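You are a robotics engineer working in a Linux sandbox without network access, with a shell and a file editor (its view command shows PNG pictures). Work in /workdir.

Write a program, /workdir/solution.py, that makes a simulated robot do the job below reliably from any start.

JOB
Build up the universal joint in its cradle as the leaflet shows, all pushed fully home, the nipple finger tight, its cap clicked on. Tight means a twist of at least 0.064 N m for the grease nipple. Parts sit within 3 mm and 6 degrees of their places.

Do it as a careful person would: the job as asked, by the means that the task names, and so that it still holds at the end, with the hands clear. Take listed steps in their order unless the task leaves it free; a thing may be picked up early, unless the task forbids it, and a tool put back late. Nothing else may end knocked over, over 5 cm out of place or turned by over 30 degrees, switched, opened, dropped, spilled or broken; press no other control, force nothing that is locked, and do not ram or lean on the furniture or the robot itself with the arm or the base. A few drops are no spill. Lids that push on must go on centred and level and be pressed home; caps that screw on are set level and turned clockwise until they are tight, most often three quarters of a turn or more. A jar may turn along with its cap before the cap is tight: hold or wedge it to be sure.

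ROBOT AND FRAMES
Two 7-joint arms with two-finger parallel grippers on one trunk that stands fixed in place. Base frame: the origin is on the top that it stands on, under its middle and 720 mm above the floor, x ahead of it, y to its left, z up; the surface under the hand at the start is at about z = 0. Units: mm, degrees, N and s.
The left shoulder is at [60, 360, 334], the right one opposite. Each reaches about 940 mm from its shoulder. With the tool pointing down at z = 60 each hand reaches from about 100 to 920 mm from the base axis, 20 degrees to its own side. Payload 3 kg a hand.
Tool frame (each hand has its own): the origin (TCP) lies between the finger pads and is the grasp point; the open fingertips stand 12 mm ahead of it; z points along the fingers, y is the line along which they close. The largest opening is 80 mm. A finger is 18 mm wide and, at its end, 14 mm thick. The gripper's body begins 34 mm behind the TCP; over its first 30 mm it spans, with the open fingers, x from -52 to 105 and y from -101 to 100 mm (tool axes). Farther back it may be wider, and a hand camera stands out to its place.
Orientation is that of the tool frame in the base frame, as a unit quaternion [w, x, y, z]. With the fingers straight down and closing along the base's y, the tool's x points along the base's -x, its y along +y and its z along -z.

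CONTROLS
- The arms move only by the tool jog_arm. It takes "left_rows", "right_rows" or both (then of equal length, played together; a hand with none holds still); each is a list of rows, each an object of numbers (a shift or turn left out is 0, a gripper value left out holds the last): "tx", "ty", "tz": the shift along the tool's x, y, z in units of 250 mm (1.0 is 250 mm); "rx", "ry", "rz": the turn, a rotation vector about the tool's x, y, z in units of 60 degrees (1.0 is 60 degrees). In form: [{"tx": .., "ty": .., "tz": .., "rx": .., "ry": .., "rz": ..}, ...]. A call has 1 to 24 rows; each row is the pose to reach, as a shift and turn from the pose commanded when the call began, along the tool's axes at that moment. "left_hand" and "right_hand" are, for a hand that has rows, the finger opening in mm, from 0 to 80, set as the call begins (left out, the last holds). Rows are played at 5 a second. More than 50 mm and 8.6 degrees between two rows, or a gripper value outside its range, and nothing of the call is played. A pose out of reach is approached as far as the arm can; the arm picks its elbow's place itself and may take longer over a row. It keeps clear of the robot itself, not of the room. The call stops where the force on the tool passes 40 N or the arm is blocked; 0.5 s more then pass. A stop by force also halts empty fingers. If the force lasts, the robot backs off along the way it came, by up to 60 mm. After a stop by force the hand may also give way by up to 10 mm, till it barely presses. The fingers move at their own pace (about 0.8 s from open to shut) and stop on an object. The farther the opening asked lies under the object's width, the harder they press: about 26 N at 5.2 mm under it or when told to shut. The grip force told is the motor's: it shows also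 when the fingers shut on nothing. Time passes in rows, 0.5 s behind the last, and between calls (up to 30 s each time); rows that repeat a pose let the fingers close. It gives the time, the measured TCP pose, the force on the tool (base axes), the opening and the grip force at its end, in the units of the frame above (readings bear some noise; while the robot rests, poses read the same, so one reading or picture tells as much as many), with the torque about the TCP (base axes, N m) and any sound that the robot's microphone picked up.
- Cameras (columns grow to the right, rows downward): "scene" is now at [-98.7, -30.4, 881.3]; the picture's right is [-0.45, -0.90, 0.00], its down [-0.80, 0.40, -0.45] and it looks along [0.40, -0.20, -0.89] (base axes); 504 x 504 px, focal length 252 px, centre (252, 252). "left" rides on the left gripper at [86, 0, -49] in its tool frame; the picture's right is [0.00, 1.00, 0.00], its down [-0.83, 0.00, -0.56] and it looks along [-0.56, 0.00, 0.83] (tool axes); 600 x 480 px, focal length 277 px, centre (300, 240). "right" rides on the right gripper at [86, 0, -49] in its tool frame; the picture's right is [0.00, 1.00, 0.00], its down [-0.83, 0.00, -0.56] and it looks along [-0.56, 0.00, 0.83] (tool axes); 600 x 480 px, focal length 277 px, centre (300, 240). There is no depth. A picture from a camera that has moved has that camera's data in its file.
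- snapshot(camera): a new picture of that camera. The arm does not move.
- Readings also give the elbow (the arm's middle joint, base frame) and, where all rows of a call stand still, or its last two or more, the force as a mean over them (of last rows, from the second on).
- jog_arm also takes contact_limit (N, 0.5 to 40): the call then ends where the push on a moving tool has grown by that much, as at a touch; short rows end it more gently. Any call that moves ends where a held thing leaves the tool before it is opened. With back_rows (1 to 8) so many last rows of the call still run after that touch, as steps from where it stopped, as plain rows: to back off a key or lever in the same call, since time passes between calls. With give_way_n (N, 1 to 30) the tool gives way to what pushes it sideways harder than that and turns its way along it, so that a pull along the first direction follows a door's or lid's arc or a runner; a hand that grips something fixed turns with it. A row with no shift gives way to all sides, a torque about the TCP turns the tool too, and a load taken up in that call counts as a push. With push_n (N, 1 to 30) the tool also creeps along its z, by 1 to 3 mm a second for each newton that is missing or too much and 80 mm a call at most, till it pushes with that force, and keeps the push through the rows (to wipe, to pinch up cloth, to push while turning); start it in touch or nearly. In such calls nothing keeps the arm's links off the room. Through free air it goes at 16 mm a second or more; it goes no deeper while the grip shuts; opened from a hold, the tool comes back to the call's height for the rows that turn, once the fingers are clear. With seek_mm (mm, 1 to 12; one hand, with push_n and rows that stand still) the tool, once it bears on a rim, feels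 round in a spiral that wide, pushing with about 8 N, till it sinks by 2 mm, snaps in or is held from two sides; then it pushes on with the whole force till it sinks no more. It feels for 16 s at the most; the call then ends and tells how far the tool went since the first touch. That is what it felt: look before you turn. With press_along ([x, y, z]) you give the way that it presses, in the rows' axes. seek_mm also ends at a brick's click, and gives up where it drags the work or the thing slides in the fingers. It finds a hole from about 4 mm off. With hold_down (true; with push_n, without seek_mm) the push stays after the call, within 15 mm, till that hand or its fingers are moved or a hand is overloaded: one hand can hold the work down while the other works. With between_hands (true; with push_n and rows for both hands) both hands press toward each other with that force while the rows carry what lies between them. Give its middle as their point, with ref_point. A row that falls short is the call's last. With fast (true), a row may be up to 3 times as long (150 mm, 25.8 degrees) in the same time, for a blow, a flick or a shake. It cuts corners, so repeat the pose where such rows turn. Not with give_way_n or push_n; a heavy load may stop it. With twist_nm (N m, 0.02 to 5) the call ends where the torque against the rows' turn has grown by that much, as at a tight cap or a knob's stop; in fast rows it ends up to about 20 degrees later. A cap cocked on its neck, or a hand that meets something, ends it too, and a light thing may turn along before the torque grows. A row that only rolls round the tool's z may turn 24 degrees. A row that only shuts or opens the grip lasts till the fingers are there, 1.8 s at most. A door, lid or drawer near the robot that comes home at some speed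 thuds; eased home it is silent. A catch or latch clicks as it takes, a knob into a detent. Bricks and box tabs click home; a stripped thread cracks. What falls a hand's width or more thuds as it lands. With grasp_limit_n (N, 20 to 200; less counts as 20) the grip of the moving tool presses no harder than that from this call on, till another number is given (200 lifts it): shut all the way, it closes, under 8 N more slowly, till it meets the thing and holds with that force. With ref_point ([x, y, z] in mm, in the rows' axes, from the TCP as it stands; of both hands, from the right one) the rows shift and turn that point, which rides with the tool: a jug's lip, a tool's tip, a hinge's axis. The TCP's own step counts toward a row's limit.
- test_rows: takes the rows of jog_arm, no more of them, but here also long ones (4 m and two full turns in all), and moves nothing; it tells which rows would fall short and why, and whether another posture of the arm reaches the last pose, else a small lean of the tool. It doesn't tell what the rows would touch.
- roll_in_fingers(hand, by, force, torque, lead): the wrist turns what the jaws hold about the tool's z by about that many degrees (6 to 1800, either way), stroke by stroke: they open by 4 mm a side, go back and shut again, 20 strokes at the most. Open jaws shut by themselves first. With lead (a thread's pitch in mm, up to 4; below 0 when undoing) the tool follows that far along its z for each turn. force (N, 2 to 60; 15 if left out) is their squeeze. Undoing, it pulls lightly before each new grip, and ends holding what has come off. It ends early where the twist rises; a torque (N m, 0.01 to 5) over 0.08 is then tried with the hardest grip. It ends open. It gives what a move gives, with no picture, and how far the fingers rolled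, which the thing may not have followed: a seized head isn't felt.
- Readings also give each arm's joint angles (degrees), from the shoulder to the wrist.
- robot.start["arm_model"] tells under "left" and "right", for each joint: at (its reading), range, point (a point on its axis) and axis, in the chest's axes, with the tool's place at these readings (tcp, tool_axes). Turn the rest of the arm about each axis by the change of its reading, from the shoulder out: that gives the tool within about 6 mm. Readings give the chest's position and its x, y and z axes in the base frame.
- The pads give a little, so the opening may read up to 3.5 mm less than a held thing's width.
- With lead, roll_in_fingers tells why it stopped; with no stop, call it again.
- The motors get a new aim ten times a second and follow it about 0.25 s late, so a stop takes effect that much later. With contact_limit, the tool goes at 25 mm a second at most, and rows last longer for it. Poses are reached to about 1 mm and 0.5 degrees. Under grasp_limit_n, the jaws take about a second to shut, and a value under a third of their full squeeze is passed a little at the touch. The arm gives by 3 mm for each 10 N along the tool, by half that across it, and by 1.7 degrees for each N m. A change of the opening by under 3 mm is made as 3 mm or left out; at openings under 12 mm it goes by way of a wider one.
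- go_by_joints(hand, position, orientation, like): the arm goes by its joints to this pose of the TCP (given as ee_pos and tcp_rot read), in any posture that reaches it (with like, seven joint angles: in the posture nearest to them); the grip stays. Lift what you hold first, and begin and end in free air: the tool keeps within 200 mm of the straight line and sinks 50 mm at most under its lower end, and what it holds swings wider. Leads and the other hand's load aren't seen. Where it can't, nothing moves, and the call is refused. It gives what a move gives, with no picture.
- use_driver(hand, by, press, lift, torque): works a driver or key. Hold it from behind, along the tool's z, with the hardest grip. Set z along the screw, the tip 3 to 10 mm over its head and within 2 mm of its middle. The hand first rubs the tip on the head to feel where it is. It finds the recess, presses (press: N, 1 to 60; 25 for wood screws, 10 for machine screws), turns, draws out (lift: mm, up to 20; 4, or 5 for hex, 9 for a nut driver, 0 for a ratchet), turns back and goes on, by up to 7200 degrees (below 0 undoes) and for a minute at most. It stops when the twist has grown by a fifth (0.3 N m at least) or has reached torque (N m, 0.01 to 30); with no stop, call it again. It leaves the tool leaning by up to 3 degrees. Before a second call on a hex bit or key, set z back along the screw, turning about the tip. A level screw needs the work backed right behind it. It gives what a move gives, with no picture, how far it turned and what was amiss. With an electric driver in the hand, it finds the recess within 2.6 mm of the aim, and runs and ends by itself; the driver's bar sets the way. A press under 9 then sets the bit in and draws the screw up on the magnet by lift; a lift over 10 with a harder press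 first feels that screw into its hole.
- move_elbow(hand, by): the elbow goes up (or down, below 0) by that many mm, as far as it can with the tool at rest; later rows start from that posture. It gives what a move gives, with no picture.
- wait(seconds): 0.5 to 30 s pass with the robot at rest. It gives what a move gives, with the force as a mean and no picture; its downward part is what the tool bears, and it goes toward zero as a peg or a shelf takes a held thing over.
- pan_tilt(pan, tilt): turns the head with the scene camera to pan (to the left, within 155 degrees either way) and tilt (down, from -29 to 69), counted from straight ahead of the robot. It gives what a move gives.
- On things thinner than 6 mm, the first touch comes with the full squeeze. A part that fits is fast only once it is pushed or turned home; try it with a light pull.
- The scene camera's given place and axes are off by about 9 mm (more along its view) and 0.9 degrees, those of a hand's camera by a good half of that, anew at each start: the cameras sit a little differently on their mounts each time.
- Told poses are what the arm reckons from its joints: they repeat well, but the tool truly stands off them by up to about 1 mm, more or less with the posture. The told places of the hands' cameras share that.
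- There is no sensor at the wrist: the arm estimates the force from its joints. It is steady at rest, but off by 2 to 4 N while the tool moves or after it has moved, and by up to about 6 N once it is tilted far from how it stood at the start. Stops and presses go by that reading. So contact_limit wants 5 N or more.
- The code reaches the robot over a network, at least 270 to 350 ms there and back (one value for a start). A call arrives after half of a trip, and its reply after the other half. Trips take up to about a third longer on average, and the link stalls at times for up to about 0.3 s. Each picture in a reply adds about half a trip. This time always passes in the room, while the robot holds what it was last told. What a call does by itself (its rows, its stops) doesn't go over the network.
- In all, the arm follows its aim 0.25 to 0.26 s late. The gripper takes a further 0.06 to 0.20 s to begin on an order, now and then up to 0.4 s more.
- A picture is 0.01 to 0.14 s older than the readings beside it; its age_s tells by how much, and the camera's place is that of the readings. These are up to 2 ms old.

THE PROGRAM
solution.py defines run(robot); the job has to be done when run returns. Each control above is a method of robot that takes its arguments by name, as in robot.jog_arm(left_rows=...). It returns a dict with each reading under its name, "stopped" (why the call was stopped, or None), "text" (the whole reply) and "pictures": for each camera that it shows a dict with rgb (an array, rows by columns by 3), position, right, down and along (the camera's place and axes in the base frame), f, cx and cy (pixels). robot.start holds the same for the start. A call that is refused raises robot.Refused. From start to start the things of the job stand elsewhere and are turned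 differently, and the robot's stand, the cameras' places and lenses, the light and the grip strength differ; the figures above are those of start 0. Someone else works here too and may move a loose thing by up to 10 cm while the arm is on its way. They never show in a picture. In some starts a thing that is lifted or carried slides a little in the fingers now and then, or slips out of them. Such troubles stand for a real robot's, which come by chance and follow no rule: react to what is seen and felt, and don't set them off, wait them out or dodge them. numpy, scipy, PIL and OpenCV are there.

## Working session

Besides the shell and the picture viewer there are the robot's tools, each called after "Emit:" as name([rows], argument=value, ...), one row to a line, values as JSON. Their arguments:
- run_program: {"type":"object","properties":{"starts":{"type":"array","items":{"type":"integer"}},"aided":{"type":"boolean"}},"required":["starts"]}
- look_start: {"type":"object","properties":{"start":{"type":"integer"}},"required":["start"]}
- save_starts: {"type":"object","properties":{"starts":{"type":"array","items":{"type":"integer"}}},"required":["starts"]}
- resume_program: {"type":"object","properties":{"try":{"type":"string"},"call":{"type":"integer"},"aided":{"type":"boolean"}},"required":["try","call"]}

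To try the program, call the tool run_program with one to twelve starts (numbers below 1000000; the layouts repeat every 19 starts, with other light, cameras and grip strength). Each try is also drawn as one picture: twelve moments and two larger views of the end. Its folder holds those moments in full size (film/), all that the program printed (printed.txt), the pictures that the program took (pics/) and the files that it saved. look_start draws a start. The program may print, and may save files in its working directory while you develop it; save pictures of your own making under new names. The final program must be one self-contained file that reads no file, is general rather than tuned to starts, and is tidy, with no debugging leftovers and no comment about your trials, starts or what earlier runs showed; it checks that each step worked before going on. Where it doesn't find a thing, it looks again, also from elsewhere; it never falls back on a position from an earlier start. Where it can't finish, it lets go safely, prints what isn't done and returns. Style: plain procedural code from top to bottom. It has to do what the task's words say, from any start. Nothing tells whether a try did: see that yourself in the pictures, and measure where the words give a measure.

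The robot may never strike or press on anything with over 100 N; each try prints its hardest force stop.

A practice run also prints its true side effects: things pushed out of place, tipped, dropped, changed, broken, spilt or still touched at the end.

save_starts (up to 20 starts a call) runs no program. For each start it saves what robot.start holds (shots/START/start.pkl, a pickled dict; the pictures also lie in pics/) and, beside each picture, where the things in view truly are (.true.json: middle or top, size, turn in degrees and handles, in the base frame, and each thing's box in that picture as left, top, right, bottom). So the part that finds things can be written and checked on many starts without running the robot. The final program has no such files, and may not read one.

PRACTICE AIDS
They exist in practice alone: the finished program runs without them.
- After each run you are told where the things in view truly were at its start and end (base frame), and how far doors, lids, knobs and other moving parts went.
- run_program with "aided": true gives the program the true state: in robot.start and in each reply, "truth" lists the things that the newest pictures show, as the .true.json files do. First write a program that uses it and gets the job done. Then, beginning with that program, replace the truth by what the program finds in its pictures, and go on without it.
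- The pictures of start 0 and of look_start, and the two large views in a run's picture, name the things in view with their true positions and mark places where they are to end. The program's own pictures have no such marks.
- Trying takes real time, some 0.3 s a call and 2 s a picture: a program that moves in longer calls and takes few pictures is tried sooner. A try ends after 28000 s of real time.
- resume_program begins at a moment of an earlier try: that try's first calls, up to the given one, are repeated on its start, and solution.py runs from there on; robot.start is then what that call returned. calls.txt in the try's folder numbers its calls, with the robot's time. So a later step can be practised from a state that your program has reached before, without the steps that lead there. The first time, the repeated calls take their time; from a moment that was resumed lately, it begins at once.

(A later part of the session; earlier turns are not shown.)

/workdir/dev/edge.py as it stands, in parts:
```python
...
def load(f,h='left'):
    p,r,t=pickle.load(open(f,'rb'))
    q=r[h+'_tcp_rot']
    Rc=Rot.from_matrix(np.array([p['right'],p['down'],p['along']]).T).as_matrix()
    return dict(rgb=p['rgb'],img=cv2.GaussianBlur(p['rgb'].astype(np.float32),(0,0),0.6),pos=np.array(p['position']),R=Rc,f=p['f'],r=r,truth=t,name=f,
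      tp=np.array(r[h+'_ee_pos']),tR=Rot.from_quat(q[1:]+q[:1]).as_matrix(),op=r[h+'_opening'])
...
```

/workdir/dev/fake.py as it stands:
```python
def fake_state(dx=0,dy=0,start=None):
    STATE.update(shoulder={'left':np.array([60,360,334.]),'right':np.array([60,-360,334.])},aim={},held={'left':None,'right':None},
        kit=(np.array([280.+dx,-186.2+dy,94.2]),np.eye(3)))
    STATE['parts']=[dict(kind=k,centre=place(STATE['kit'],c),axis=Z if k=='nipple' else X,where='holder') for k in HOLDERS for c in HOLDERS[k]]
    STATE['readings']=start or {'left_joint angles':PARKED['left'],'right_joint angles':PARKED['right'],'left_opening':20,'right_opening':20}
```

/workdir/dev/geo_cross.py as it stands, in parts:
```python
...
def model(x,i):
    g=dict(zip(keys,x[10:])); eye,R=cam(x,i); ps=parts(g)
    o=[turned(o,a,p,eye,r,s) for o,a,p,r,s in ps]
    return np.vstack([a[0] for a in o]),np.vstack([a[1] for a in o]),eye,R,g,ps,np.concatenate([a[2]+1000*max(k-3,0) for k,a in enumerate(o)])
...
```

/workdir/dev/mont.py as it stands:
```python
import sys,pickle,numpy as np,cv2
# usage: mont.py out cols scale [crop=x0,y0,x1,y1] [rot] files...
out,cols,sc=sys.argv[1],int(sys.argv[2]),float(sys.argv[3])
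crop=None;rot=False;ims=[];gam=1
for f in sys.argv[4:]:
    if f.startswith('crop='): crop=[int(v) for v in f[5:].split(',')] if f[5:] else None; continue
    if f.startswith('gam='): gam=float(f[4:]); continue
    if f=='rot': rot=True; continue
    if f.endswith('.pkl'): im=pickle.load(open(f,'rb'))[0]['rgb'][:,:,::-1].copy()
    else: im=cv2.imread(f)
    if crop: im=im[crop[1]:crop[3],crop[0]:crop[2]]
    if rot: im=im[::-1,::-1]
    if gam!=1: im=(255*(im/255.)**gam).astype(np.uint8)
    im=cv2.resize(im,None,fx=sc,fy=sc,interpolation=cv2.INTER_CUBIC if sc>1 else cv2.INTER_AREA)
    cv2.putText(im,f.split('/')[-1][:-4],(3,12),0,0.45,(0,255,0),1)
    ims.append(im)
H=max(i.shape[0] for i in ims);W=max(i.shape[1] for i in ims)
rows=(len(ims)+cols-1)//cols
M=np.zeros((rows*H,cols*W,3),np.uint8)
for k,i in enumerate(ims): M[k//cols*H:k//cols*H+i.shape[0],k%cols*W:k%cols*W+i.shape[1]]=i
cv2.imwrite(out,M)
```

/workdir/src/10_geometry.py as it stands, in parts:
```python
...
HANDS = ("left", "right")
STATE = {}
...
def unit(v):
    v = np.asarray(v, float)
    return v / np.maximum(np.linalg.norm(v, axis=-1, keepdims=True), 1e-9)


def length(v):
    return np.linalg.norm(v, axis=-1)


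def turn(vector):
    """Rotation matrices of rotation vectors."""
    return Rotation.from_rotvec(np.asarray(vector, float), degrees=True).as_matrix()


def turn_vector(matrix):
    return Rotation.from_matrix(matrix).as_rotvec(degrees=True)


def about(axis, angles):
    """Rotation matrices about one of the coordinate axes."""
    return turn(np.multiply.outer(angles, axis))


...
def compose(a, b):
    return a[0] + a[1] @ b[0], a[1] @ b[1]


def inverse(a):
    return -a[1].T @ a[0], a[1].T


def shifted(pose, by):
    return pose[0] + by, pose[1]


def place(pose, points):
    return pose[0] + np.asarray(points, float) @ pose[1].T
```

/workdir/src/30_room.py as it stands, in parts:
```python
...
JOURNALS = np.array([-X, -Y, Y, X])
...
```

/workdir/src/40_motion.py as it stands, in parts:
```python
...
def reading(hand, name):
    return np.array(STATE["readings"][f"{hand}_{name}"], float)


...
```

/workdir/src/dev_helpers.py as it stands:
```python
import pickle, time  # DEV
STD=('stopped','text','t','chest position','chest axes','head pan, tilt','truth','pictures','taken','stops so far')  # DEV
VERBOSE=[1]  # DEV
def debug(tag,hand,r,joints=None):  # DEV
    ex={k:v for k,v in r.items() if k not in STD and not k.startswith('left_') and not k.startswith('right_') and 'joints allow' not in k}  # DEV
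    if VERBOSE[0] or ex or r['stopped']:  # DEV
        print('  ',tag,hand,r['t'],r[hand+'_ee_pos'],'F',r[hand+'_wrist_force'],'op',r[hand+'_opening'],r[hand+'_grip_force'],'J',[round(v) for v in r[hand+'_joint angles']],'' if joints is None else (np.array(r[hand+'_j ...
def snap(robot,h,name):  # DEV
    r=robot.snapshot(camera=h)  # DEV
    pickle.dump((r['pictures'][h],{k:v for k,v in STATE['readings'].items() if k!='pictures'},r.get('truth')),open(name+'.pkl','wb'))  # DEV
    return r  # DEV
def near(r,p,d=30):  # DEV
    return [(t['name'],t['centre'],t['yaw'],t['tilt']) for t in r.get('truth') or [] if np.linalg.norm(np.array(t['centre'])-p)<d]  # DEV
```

```bash
cd /workdir; head -40 runs/015_start0/printed.txt | cut -c1-200 | sed 's/ J \[[^]]*\]//'
```

```text
   jog right 245.0 [236.6, -186.3, 98.3] F [0.4, 0.1, -0.5] op 50.4 0.0   
   jog right 246.8 [187.8, -186.6, 97.9] F [1.9, 0.5, 0.0] op 50.4 0.0   
   jog right 249.4 [188.0, -186.6, 98.0] F [1.8, 0.5, 0.1] op 0.0 20.6   
   jog right 252.0 [196.5, -185.6, 98.4] F [1.5, 0.6, -0.6] op 0.0 20.4   
   jog right 253.4 [199.3, -186.2, 98.3] F [1.2, 0.4, -0.5] op 0.0 20.7   
   jog right 254.8 [200.4, -185.5, 98.4] F [0.9, 0.6, -0.2] op 0.0 20.5   
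   jog right 256.3 [202.8, -185.6, 98.4] F [1.2, 0.8, -0.1] op 0.0 20.8   
   jog right 257.7 [203.3, -185.4, 97.6] F [-3.6, 0.3, 2.5] op 0.0 20.3   
   jog right 258.9 [203.4, -185.5, 97.6] F [-6.4, 1.0, 2.5] op 0.0 20.7   
   jog right 260.2 [203.5, -185.6, 97.7] F [-9.8, 2.5, 3.2] op 0.0 20.6   
   jog right 261.4 [203.6, -185.5, 97.7] F [-14.2, 1.8, 4.3] op 0.0 20.6   
   jog right 262.7 [203.7, -185.5, 97.7] F [-17.7, 3.1, 4.9] op 0.0 20.5   
   jog right 263.9 [204.0, -185.6, 97.8] F [-22.5, 2.1, 6.0] op 0.0 20.7   
   jog right 265.7 [210.1, -187.8, 97.8] F [-22.0, -2.1, 5.0] op 0.0 20.0   
   jog right 267.0 [210.1, -187.7, 97.8] F [-25.7, -3.7, 6.2] op 0.0 20.3   
   jog right 268.2 [210.3, -187.7, 97.8] F [-28.6, -2.5, 6.8] op 0.0 20.7   
   jog right 269.4 [210.4, -187.8, 97.9] F [-31.5, -0.9, 7.1] op 0.0 20.5   
   jog right 270.8 [213.1, -188.9, 97.7] F [-0.5, 1.2, -0.4] op 0.0 20.8  {'stopped in row 2 (left hand)': 'the force on the tool passed its limit at 40 N (the rea
   jog right 272.2 [213.2, -187.3, 97.6] F [-6.4, -3.1, 2.5] op 0.0 20.1   
   jog right 273.4 [213.3, -187.2, 97.7] F [-12.9, -3.0, 2.8] op 0.0 20.2   
   jog right 274.7 [213.4, -187.2, 97.7] F [-12.9, -3.0, 3.1] op 0.0 19.7   
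   jog right 275.9 [213.4, -187.3, 97.7] F [-16.1, -1.9, 4.4] op 0.0 20.5   
   jog right 277.2 [214.9, -186.9, 97.8] F [-17.0, -0.9, 2.6] op 0.0 20.2   
   jog right 278.4 [215.8, -187.2, 97.6] F [-17.1, 0.9, 3.3] op 0.0 20.6   
[ 0.7 -0.7  0.3] [414.4   2.8  27.6]
   jog right 281.4 [190.2, -186.5, 97.7] F [0.9, 1.3, -0.5] op 0.0 20.5   
   jog right 283.6 [189.4, -186.2, 98.0] F [0.4, 1.3, -0.7] op 49.7 0.0   
   jog right 285.2 [223.9, -186.6, 97.9] F [0.0, 0.9, -0.6] op 49.7 0.0   
   jog right 287.3 [223.2, -187.8, 97.8] F [-2.2, -5.2, 0.8] op 37.4 25.5   
   jog right 288.7 [222.4, -188.0, 97.7] F [0.9, -1.5, -0.6] op 37.4 26.2   
   jog right 290.0 [221.1, -188.1, 97.8] F [1.4, -1.3, -0.3] op 37.4 26.0   
   jog right 291.2 [220.2, -188.0, 97.5] F [1.7, -1.6, -0.2] op 37.4 26.0   
   jog right 292.6 [217.5, -188.1, 97.9] F [0.6, -0.6, -0.3] op 37.4 26.1   
```

```bash
cd /workdir; cat dev/geo_fing.py; python3 - <<'E'
import pickle,numpy as np
from scipy.spatial.transform import Rotation as Rot
for s in range(19):
    st=pickle.load(open(f'shots/{s}/start.pkl','rb')); o=[]
    for h in ('left','right'):
        p=st['pictures'][h]; q=st[h+'_tcp_rot']; R=Rot.from_quat(q[1:]+q[:1]).as_matrix()
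        o+=[(R.T@(np.array(p['position'])-st[h+'_ee_pos'])).round(1),(R.T@p['along']).round(3),p['f'],p['cx'],p['cy'],p['rgb'].shape[:2]]
    print(s,*o)
print({k:v for k,v in p.items() if k!='rgb'})
E
python3 dev/mont.py m1.png 3 3 gam=0.6 crop=200,300,400,480 runs/003_start0/s{0,2,4,6}.pkl runs/013_start0/cap_above.pkl runs/013_start0/cap_lift.pkl
```

```text
import sys; sys.path.insert(0,'dev')
from edge import *
V=[load(f) for f in sorted(glob.glob('runs/003_start0/[cs][0-9]*.pkl'))]
c,_=pickle.load(open('dev/cal_left0.pkl','rb')); print(c)
eye=MOUNT_P+MOUNT_R@c[:3]; R=MOUNT_R@rv(c[3:]); print(eye)
m=np.mean([v['rgb'] for v in V],0)
P=[]
for sg in (1,-1):
    for a,b in [((9,40,12),(9,54,12)),((9,40,12),(9,40,-12)),((9,40,-12),(9,54,-12)),((9,40,12),(-9,40,12)),((9,40,-12),(-9,40,-12)),((-9,40,12),(-9,40,-12)),((9,50,12),(9,50,-12)),((-9,40,-12),(-9,50,-12))]:
        P+=list(np.linspace(a,b,10)*[1,sg,1])
uv=proj(eye,R,np.array(P))
v=dict(rgb=255*(m/255)**.7)
cv2.imwrite('m1.png',np.hstack([draw(v,uv,sc=8,crop=(100,315,205,420)),draw(v,uv,sc=8,crop=(410,315,515,420))]))
0 [ 86.7   0.2 -49.8] [-0.562 -0.     0.827] 277.1 300.0 240.0 (480, 600) [ 84.9  -0.8 -48.5] [-0.562  0.001  0.827] 277.1 300.0 240.0 (480, 600)
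1 [ 85.7   1.  -49.5] [-0.563  0.     0.827] 277.1 300.0 240.0 (480, 600) [ 86.9  -1.3 -48.7] [-0.562 -0.     0.827] 277.1 300.0 240.0 (480, 600)
2 [ 86.6   0.1 -49.6] [-0.563 -0.001  0.826] 277.1 300.0 240.0 (480, 600) [ 85.1  -0.4 -48.8] [-0.563  0.     0.826] 277.1 300.0 240.0 (480, 600)
3 [ 86.7   0.5 -49.8] [-0.562 -0.     0.827] 277.1 300.0 240.0 (480, 600) [ 85.7  -1.1 -48.9] [-0.562  0.     0.827] 277.1 300.0 240.0 (480, 600)
4 [ 86.3  -0.8 -49.8] [-0.562 -0.     0.827] 277.1 300.0 240.0 (480, 600) [ 85.7   1.  -48.7] [-0.561 -0.     0.828] 277.1 300.0 240.0 (480, 600)
5 [ 85.5  -0.6 -50. ] [-0.563  0.001  0.827] 277.1 300.0 240.0 (480, 600) [ 86.7   1.  -48.9] [-0.563 -0.001  0.827] 277.1 300.0 240.0 (480, 600)
6 [ 86.6   0.  -49.8] [-0.563  0.     0.827] 277.1 300.0 240.0 (480, 600) [ 84.8  -0.6 -48.8] [-0.562 -0.     0.827] 277.1 300.0 240.0 (480, 600)
7 [ 86.2   0.5 -49.4] [-0.563  0.     0.826] 277.1 300.0 240.0 (480, 600) [ 85.9  -0.7 -48.7] [-0.564 -0.     0.826] 277.1 300.0 240.0 (480, 600)
8 [ 85.6   0.9 -50. ] [-0.563  0.     0.826] 277.1 300.0 240.0 (480, 600) [ 87.2  -0.9 -48.4] [-0.564  0.     0.826] 277.1 300.0 240.0 (480, 600)
9 [ 86.9   0.2 -49.8] [-0.561 -0.001  0.828] 277.1 300.0 240.0 (480, 600) [ 85.1  -0.8 -48.7] [-0.562 -0.001  0.827] 277.1 300.0 240.0 (480, 600)
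10 [ 85.3   0.3 -49.6] [-0.561 -0.001  0.828] 277.1 300.0 240.0 (480, 600) [ 87.2  -0.3 -48.9] [-0.561 -0.     0.828] 277.1 300.0 240.0 (480, 600)
11 [ 86.1  -0.3 -49.1] [-0.561 -0.001  0.828] 277.1 300.0 240.0 (480, 600) [ 85.2   0.4 -48.9] [-0.562 -0.001  0.827] 277.1 300.0 240.0 (480, 600)
12 [ 86.3   0.8 -49.7] [-0.561 -0.     0.828] 277.1 300.0 240.0 (480, 600) [ 86.2  -1.4 -48.5] [-0.562  0.     0.827] 277.1 300.0 240.0 (480, 600)
13 [ 87.1  -0.3 -49.9] [-0.561  0.     0.828] 277.1 300.0 240.0 (480, 600) [ 84.8   0.  -48.7] [-0.562 -0.001  0.827] 277.1 300.0 240.0 (480, 600)
14 [ 86.3  -0.5 -49.5] [-0.563  0.001  0.826] 277.1 300.0 240.0 (480, 600) [ 85.1   1.  -48.7] [-0.562  0.001  0.827] 277.1 300.0 240.0 (480, 600)
15 [ 86.6  -0.4 -49.8] [-0.561 -0.001  0.828] 277.1 300.0 240.0 (480, 600) [ 84.9  -0.1 -48.5] [-0.563 -0.001  0.827] 277.1 300.0 240.0 (480, 600)
16 [ 85.6  -0.9 -49.8] [-0.563  0.     0.827] 277.1 300.0 240.0 (480, 600) [ 86.4   0.8 -48.7] [-0.562  0.     0.827] 277.1 300.0 240.0 (480, 600)
17 [ 85.5   0.1 -49.7] [-0.563 -0.002  0.826] 277.1 300.0 240.0 (480, 600) [ 86.5   0.4 -48.7] [-0.563 -0.002  0.826] 277.1 300.0 240.0 (480, 600)
18 [ 86.6   0.4 -49.7] [-0.561  0.     0.828] 277.1 300.0 240.0 (480, 600) [ 85.3  -1.3 -48.6] [-0.562  0.002  0.827] 277.1 300.0 240.0 (480, 600)
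{'position': array([ 395.4, -363.7,  372.4]), 'right': array([3.e-04, 1.e+00, 0.e+00]), 'down': array([ 8.283e-01, -2.000e-04,  5.602e-01]), 'along': array([ 5.602e-01, -1.000e-04, -8.283e-01]), 'f': 277.1, 'cx': 300.0, 'cy': 240.0, 'age_s': 0.044}
```

View /workdir/m1.png

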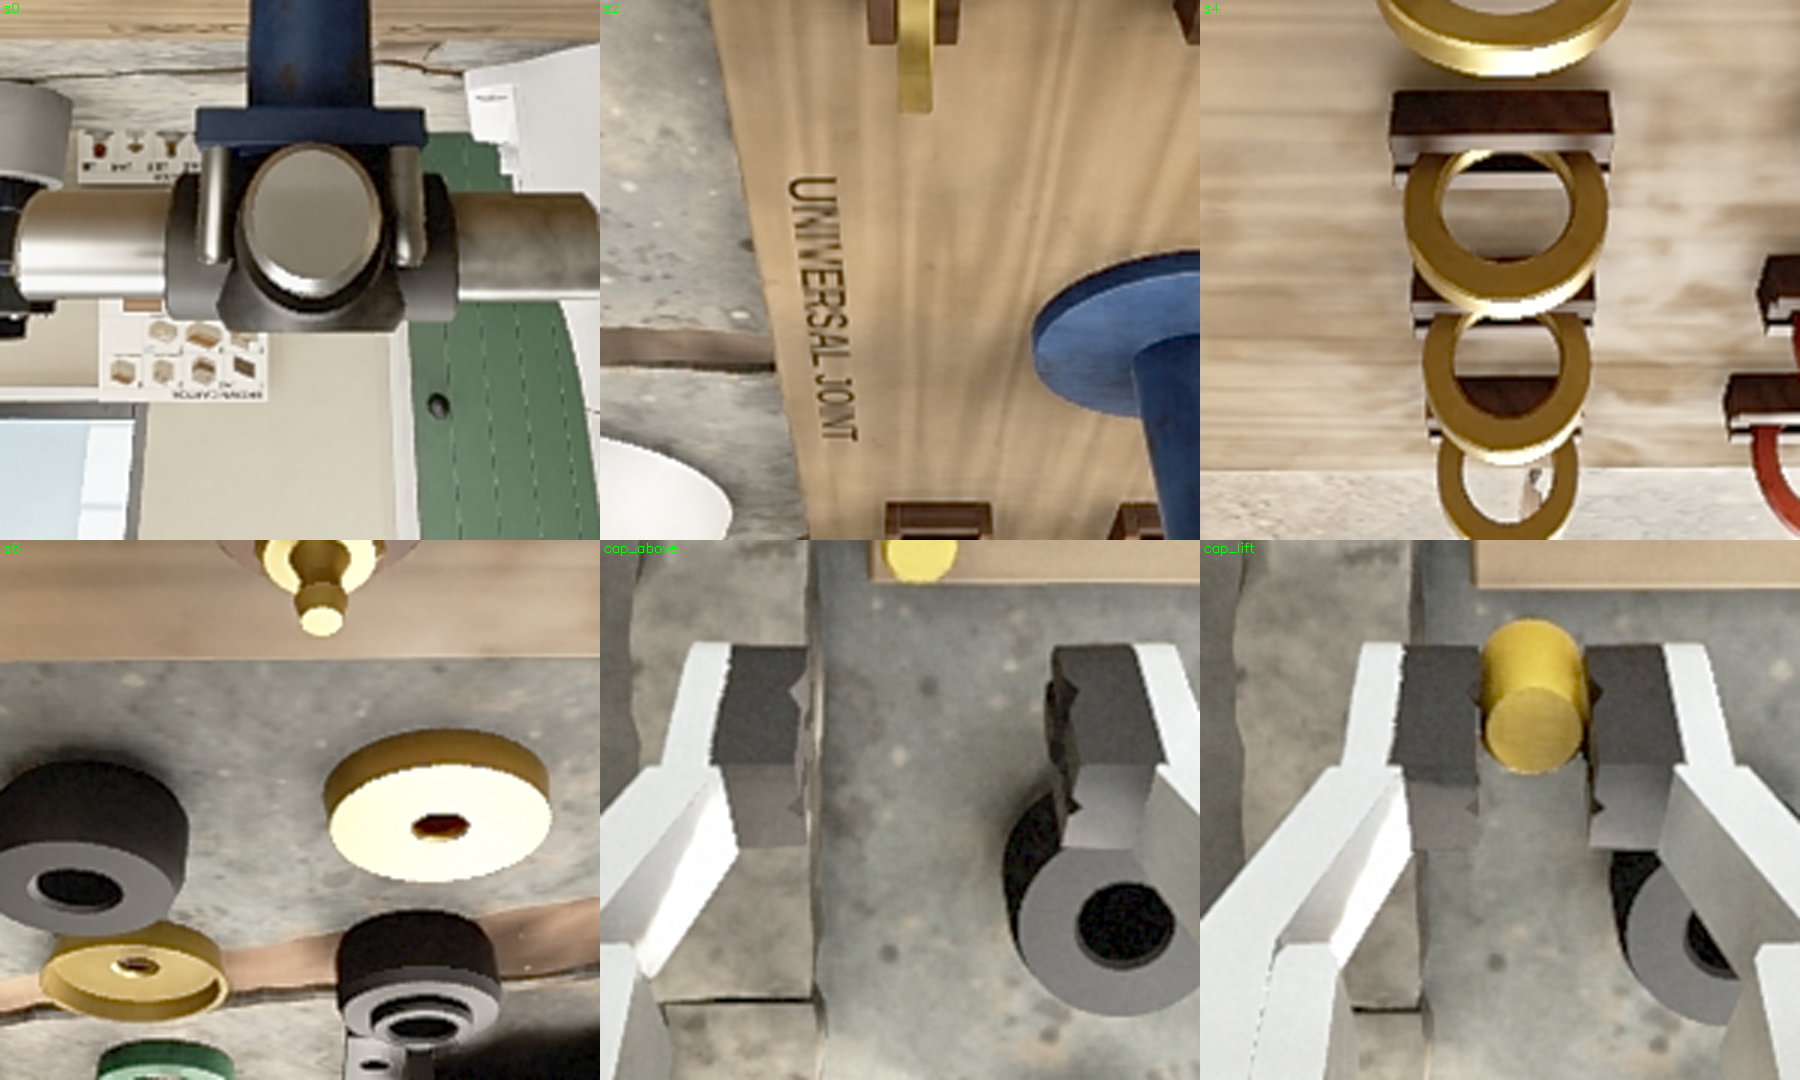

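```bash
cd /workdir; cat > src/50_vision.py <<'E'

# ---------------------------------------------------------------- seeing
# Things are modelled as tubes (centre, axis, half length, outer radius, inner radius), and found by
# laying the rims and sides of the tubes on the edges in a picture.

NOMINAL_MOUNT = (np.array([86.0, 0.0, -49.3]), about(Y, -34.2) @ about(Z, 90))

# Edges of a finger in the tool frame, y counted from the face of its pad.
FINGER_EDGES = np.array([[(8.6, 9.5, -4), (8.6, 9.5, 9)], [(8.6, 2, 10), (8.6, 12, 10)],
                         [(8.6, 1.5, -5), (8.6, 8, -5)], [(-8.6, 1.5, -5), (-8.6, 7, -5)]])
FINGER_HULLS = ([(x, y, z) for x in (-9, 9) for y in (0, 14.5) for z in (-5, 10.5)],
                [(x, y, z) for x in (-10.5, 10.5) for y, z in ((9, -5), (15, -5), (28, -20), (8, -34), (28, -34))])


def told_camera(picture):
    axes = np.array([picture["right"], picture["down"], picture["along"]], float).T
    return np.array(picture["position"], float), Rotation.from_matrix(axes).as_matrix()


def view_of(hand, picture):
    tool = shifted(compose(told_camera(picture), inverse(NOMINAL_MOUNT)), -STATE["told offset"][hand])
    return {"hand": hand, "tool": tool, "opening": float(reading(hand, "opening")), "focal": picture["f"],
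            "middle": np.array([picture["cx"], picture["cy"]]) - 0.5,
            "image": cv2.GaussianBlur(np.asarray(picture["rgb"], np.float32), (0, 0), 0.6)}


def take_view(robot, hand):
    view = view_of(hand, robot.snapshot(camera=hand)["pictures"][hand])
    keep(view)  # DEV
    return view


def camera_of(view):
    return compose(view["tool"], STATE["mount"][view["hand"]])


def project(view, points):
    local = place(inverse(camera_of(view)), points)
    return local[..., :2] / np.maximum(local[..., 2:], 1.0) * view["focal"] + view["middle"]


def sample(image, pixels):
    """Values of an image at an array of pixels; black outside it."""
    flat = np.clip(pixels.reshape(-1, 2), -9, 9999).astype(np.float32)
    grid = np.resize(flat, (len(flat) // 1000 + 1, 1000, 2))
    values = cv2.remap(image, grid, None, cv2.INTER_LINEAR).reshape(-1, image.shape[2])
    return values[:len(flat)].reshape(pixels.shape[:-1] + image.shape[2:])


def in_sight(view, pixels):
    """Which pixels lie in the picture and clear of the fingers."""
    if "clear" not in view:
        clear = np.zeros(view["image"].shape[:2], np.uint8)
        clear[3:-3, 3:-3] = 1
        for side, hull in itertools.product((-1, 1), FINGER_HULLS):
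            corners = place(view["tool"], (np.array(hull) + Y * view["opening"] / 2) * [1, side, 1])
            cv2.fillConvexPoly(clear, cv2.convexHull(project(view, corners).round().astype(np.int32)), 0)
        view["clear"] = cv2.erode(clear, np.ones((3, 3), np.uint8)).astype(np.float32)[..., None]
    return sample(view["clear"], pixels)[..., 0] > 0.9


def moved(tubes, pose):
    return [(place(pose, centre), pose[1] @ axis, *sizes) for centre, axis, *sizes in tubes]


def hidden(points, eye, tubes):
    """Which points cannot be seen from the eye for these tubes."""
    centre, axis, half, outer, inner = (np.array(column, float) for column in zip(*tubes))
    start, ray = points[:, None] - centre, (eye - points)[:, None]
    along, rate = (start * axis).sum(-1), (ray * axis).sum(-1) + 1e-9
    ends = (np.multiply.outer([-1, 1], half - 0.1)[:, None] - along) / rate
    first, last = np.maximum(ends.min(axis=0), 0), np.minimum(ends.max(axis=0), 1)
    start, ray = start - along[..., None] * axis, ray - rate[..., None] * axis
    nearest = np.clip(-(start * ray).sum(-1) / ((ray * ray).sum(-1) + 1e-9), first, last)
    radii = [length(start + ray * t[..., None]) for t in (nearest, first, last)]
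    return ((first < last) & (radii[0] < outer - 0.1) & (np.maximum(radii[1], radii[2]) > inner + 0.1)).any(axis=1)


def outline(view, tubes, cover=()):
    """Points and directions of the visible rims and sides of tubes."""
    eye = camera_of(view)[0]
    points, tangents = [], []
    for centre, axis, half, outer, inner in tubes:
        sideways = eye - centre - axis * ((eye - centre) @ axis) + 1e-6
        near, side = unit(sideways), unit(np.cross(axis, sideways))
        spacing = max(length(eye - centre) / 90, 0.8)
        for radius in (outer, inner) if inner else (outer,):
            angles = np.linspace(0, 2 * np.pi, 2 * int(np.pi * radius / spacing) + 8, endpoint=False)
            radial = np.outer(np.cos(angles), near) + np.outer(np.sin(angles), side)
            for end in (-half, half) if half > 1 else (half * np.sign((eye - centre) @ axis),):
                points.append(centre + end * axis + radius * radial)
                tangents.append(np.cross(axis, radial))
        if half > 1.5 and length(sideways) > outer:
            cosine = outer / length(sideways)
            run = np.outer(np.linspace(0.8 - half, half - 0.8, int(2 * half / spacing) + 1), axis)
            for sine in (-np.sqrt(1 - cosine ** 2), np.sqrt(1 - cosine ** 2)):
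                points.append(centre + run + outer * (cosine * near + sine * side))
                tangents.append(np.tile(axis, (len(run), 1)))
    points, tangents = np.vstack(points), np.vstack(tangents)
    seen = in_sight(view, project(view, points)) & ~hidden(points, eye, list(tubes) + list(cover))
    return points[seen], tangents[seen]


def normals_of(view, points, tangents):
    return unit(project(view, points + 0.1 * tangents) - project(view, points))[..., ::-1] * [1, -1]


def find_edges(view, points, tangents, reach):
    """For each point, the best edge across its line within reach: its pixel, its normal and a weight."""
    pixels, normals = project(view, points), normals_of(view, points, tangents)
    across = np.arange(-reach - 1, reach + 1.01, 0.5)
    comb = pixels[:, None] + across[:, None] * normals[:, None]
    profile = sum(sample(view["image"], comb + k * normals[:, None, ::-1] * [1, -1]) for k in (-1.5, 0, 1.5)) / 3
    slope = length(profile[:, 2:] - profile[:, :-2])
    before, at, after = slope[:, :-2], slope[:, 1:-1], slope[:, 2:]
    score = np.where((at > before) & (at >= after), np.sqrt(at) * np.exp(-(across[2:-2] / reach) ** 2), 0)
    best = np.arange(len(points)), score.argmax(axis=1)
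    offset = across[2:-2][best[1]] + 0.25 * (before - after)[best] / np.minimum((before - 2 * at + after)[best], -1e-6)
    weight = np.where(score[best] > 0, np.clip(at[best] / 15, 0, 1), 0)
    return pixels + np.clip(offset, -reach, reach)[:, None] * normals, normals, weight


def misfit(view, points, edges):
    return ((project(view, points) - edges[0]) * edges[1]).sum(axis=1) * edges[2]


def support(view, tubes, cover=()):
    """The share of the visible outline that lies on edges; 0 if hardly any of it is visible."""
    points, tangents = outline(view, tubes, cover)
    if len(points) < 12:
        return 0.0
    pixels, _, weight = find_edges(view, points, tangents, 2.5)
    return float(np.mean((length(pixels - project(view, points)) < 1.2) * np.clip(weight * 2.5 - 0.5, 0, 1)))


def edge_scores(view, points, tangents, blur):
    """For many sets of points, how strongly edges run through them in the directions of the tangents."""
    if blur not in view:
        gx, gy = (cv2.Sobel(view["image"], cv2.CV_32F, *order) / 8 for order in ((1, 0), (0, 1)))
        xx, yy, xy = (gx * gx).sum(-1), (gy * gy).sum(-1), (gx * gy).sum(-1)
        field = np.dstack([xx - yy, 2 * xy]) / (xx + yy + 30)[..., None]
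        view[blur] = cv2.GaussianBlur(field, (0, 0), blur)
    normals = normals_of(view, points, tangents)
    doubled = np.stack([normals[..., 0] ** 2 - normals[..., 1] ** 2, 2 * normals[..., 0] * normals[..., 1]], axis=-1)
    return (sample(view[blur], project(view, points)) * doubled).sum(axis=-1).mean(axis=-1)


def grid(spans, step):
    """All offsets within these spans."""
    return np.array(list(itertools.product(*(np.arange(-(span // step), span // step + 1) * step for span in spans))))


def best_shift(view, tubes, shifts, cover=(), blur=1.0):
    """The shift that lays the outline of the tubes best on the picture."""
    points, tangents = outline(view, tubes, cover)
    if len(points) < 12:
        return np.zeros(3)
    thin = len(points) // 200 + 1
    return shifts[edge_scores(view, points[::thin] + shifts[:, None], tangents[::thin], blur).argmax()]


def nudged(pose, change):
    return compose(pose, (change[:3], turn(change[3:])))


def fit_pose(views, tubes, pose, spread, cover=(), reaches=(4, 2.5, 1.5), prior=None):
    """Refines the pose of a model. Spread tells how far it may shift and turn from the prior, in its own axes."""
    prior = prior or pose
    shift, axes = compose(inverse(prior), pose)
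    change = np.r_[shift, turn_vector(axes)]
    for reach in reaches:
        pose = nudged(prior, change)
        found = []
        for view in views:
            points, tangents = outline(view, moved(tubes, pose), cover)
            if len(points):
                found.append((view, place(inverse(pose), points), find_edges(view, points, tangents, reach)))

        def residuals(trial):
            errors = np.concatenate([[0]] + [misfit(view, place(nudged(prior, trial), local), edges)
                                             for view, local, edges in found])
            return np.r_[softened(errors, reach / 4), trial / spread]

        change = least_squares(residuals, change, max_nfev=6).x
    return nudged(prior, change)


def softened(errors, scale):
    """Residuals in which far edges count for little."""
    return np.sign(errors) * scale * np.sqrt(np.log1p((errors / scale) ** 2))


def finger_outline(view):
    ends = FINGER_EDGES + Y * view["opening"] / 2
    points = np.vstack([np.linspace(a, b, 10) * [1, side, 1] for side in (-1, 1) for a, b in ends])
    tangents = np.vstack([np.tile(unit(b - a), (10, 1)) for side in (-1, 1) for a, b in ends])
    return place(view["tool"], points), tangents @ view["tool"][1].T

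E
cat >> src/dev_helpers.py <<'E'
KEPT=[0]  # DEV
def keep(view):  # DEV
    KEPT[0]+=1; view['n']=KEPT[0]  # DEV
    v={k:x for k,x in view.items()}; v['image']=np.clip(view['image']+.5,0,255).astype(np.uint8)  # DEV
    st={k:x for k,x in STATE.items() if k!='readings'}; st['readings']={k:x for k,x in STATE['readings'].items() if k not in ('pictures','truth')}  # DEV
    pickle.dump((v,st),open(f'v{KEPT[0]:03d}.pkl','wb'))  # DEV
E
cat > dev/dv.py <<'E'
import sys,pickle,glob,time,os
for f in sorted(glob.glob('/workdir/src/[0-8]*.py'))+['/workdir/src/dev_helpers.py','/workdir/dev/fake.py']: exec(compile(open(f).read(),f,'exec'))
np.set_printoptions(precision=2,suppress=True,linewidth=200)
def old_view(f,h):
    p,r,t=pickle.load(open(f,'rb')); STATE['readings']=r; v=view_of(h,p); v['name']=f; return v
def start_offsets(s):
    st=pickle.load(open(f'/workdir/shots/{s}/start.pkl','rb')); STATE['readings']=st
    STATE['told offset']={h:compose(told_camera(st['pictures'][h]),inverse(NOMINAL_MOUNT))[0]-reading(h,'ee_pos') for h in HANDS}
    STATE['mount']={h:NOMINAL_MOUNT for h in HANDS}; return st
def load(f,state=True):
    v,st=pickle.load(open(f,'rb')); v['image']=v['image'].astype(np.float32); v['name']=f
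    if state: STATE.clear(); STATE.update(st)
    return v
def draw(v,*sets,sc=3,box=None,size=None,gam=.7,text=None):
    im=(255*(np.clip(v['image'],0,255)[:,:,::-1]/255.)**gam).astype(np.uint8)
    U=[project(v,P) for P in sets if len(P)]
    if box is None and size and U:
        c=(U[0].min(0)+U[0].max(0))/2; r=max((U[0].max(0)-U[0].min(0)).max()/2*1.25,25); box=[c[0]-r,c[1]-r,c[0]+r,c[1]+r]
    if box is None: box=[0,0,600,480]
    if size: sc=size/(box[2]-box[0])
    M=np.array([[sc,0,-box[0]*sc],[0,sc,-box[1]*sc]]); im=cv2.warpAffine(im,M,(round((box[2]-box[0])*sc),round((box[3]-box[1])*sc)),flags=cv2.INTER_CUBIC)
    for u,c in zip(U,((0,255,0),(255,0,255),(255,255,0))):
        for x,y in (u-box[:2])*sc: cv2.circle(im,(int(x*8),int(y*8)),7,c,-1,cv2.LINE_AA,3)
    cv2.putText(im,text or os.path.basename(v.get('name',''))[:-4],(3,12),0,.45,(0,255,255),1)
    return im
def sheet(ims,cols,name='/workdir/m1.png'):
    H=max(i.shape[0] for i in ims);W=max(i.shape[1] for i in ims); M=np.zeros(((len(ims)+cols-1)//cols*H,cols*W,3),np.uint8)
    for k,i in enumerate(ims): M[k//cols*H:k//cols*H+i.shape[0],k%cols*W:k%cols*W+i.shape[1]]=i
    cv2.imwrite(name,M)
E
cat > dev/geo2.py <<'E'
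exec(open('/workdir/dev/dv.py').read())
fake_state(); start_offsets(0); print(STATE['told offset'],NOMINAL_MOUNT[1])
V=[old_view(f,'left') for f in sorted(glob.glob('runs/003_start0/c[0-9]*.pkl'))]
V+=[old_view(f'runs/012_start0/nip_high.pkl','left')]*0
c,_=pickle.load(open('dev/cal_left0.pkl','rb')); STATE['mount']['left']=nudged(NOMINAL_MOUNT,c)
def cross():
    T=[]
    for a in JOURNALS: T+=[(a*46,a,15.5,11,0),(a*63,a,1,9.2,0),(a*20,a,10.5,15,0)]
    T+=[(Z*16,Z,1,18,6.6)]
    T+=[(np.array([x,y,8.]),Z,1,3,0) for x in (-19.5,19.5) for y in (-19.5,19.5)]
    return T
COV=[(Z*0,Z,12,21,0),(Z*0,Z,15,19,0),(Z*0,Z,7,23.5,0)]+[(np.array([x,y,-5.]),Z,13,3,0) for x in (-19.5,19.5) for y in (-19.5,19.5)]
kit=STATE['kit']; t0=time.time()
kit=fit_pose(V,cross(),kit,np.array([3,3,3,.3,.3,3]),moved(COV,kit)); print(kit[0],turn_vector(kit[1]),time.time()-t0)
ims=[]
for v in V:
    k=fit_pose([v],cross(),kit,np.array([3,3,3,.1,.1,3]),moved(COV,kit))
    print(v['name'],k[0]-kit[0],turn_vector(k[1]),support(v,moved(cross(),k),moved(COV,k)),length(camera_of(v)[0]-kit[0]))
    ims.append(draw(v,outline(v,moved(cross(),k),moved(COV,k))[0],finger_outline(v)[0],size=600))
sheet(ims[:6],3)
E
python3 dev/geo2.py
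```

```text
{'left': array([-0.71,  0.09,  0.48]), 'right': array([ 1.1 , -0.66, -0.8 ])} [[ 0.   -0.83 -0.56]
 [ 1.    0.    0.  ]
 [ 0.   -0.56  0.83]]
[ 280.43 -186.15   94.26] [-0.04 -0.05  0.11] 0.6582479476928711
runs/003_start0/c00.pkl [ 0.11 -0.06 -0.13] [-0.04 -0.05  0.1 ] 0.7562576532363892 167.31437719794653
runs/003_start0/c01.pkl [-0.23  0.25  0.01] [-0.03 -0.02  0.12] 0.6934680938720703 109.91779735323861
runs/003_start0/c02.pkl [0.03 0.12 0.93] [-0.05 -0.03  0.05] 0.8563849329948425 177.74948993573648
runs/003_start0/c03.pkl [ 0.05 -0.04 -0.19] [-0.09 -0.05  0.12] 0.7806530594825745 167.39540529336605
runs/003_start0/c04.pkl [0.04 0.21 0.31] [-0.08 -0.04  0.11] 0.6902496814727783 110.13563890517676
runs/003_start0/c05.pkl [ 0.05 -0.16  0.96] [-0.05 -0.04  0.12] 0.84638512134552 176.80910119965765
runs/003_start0/c06.pkl [-0.09 -0.03 -0.03] [-0.06 -0.05  0.17] 0.7553508877754211 167.42860959583328
runs/003_start0/c07.pkl [-0.06 -0.14 -0.02] [-0.06 -0.04  0.18] 0.6443967223167419 109.31553996745593
runs/003_start0/c08.pkl [-0.25 -0.02  0.6 ] [-0.04 -0.04  0.16] 0.8157254457473755 167.07432755805763
runs/003_start0/c09.pkl [-0.04  0.16 -0.17] [-0.01 -0.04  0.08] 0.8152986764907837 166.82763759873805
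runs/003_start0/c10.pkl [ 0.36 -0.12 -0.01] [-0.03 -0.08  0.13] 0.6771785020828247 109.1435087338182
runs/003_start0/c11.pkl [0.31 0.26 0.85] [-0.05 -0.02  0.08] 0.8236352205276489 176.4177648597873
```

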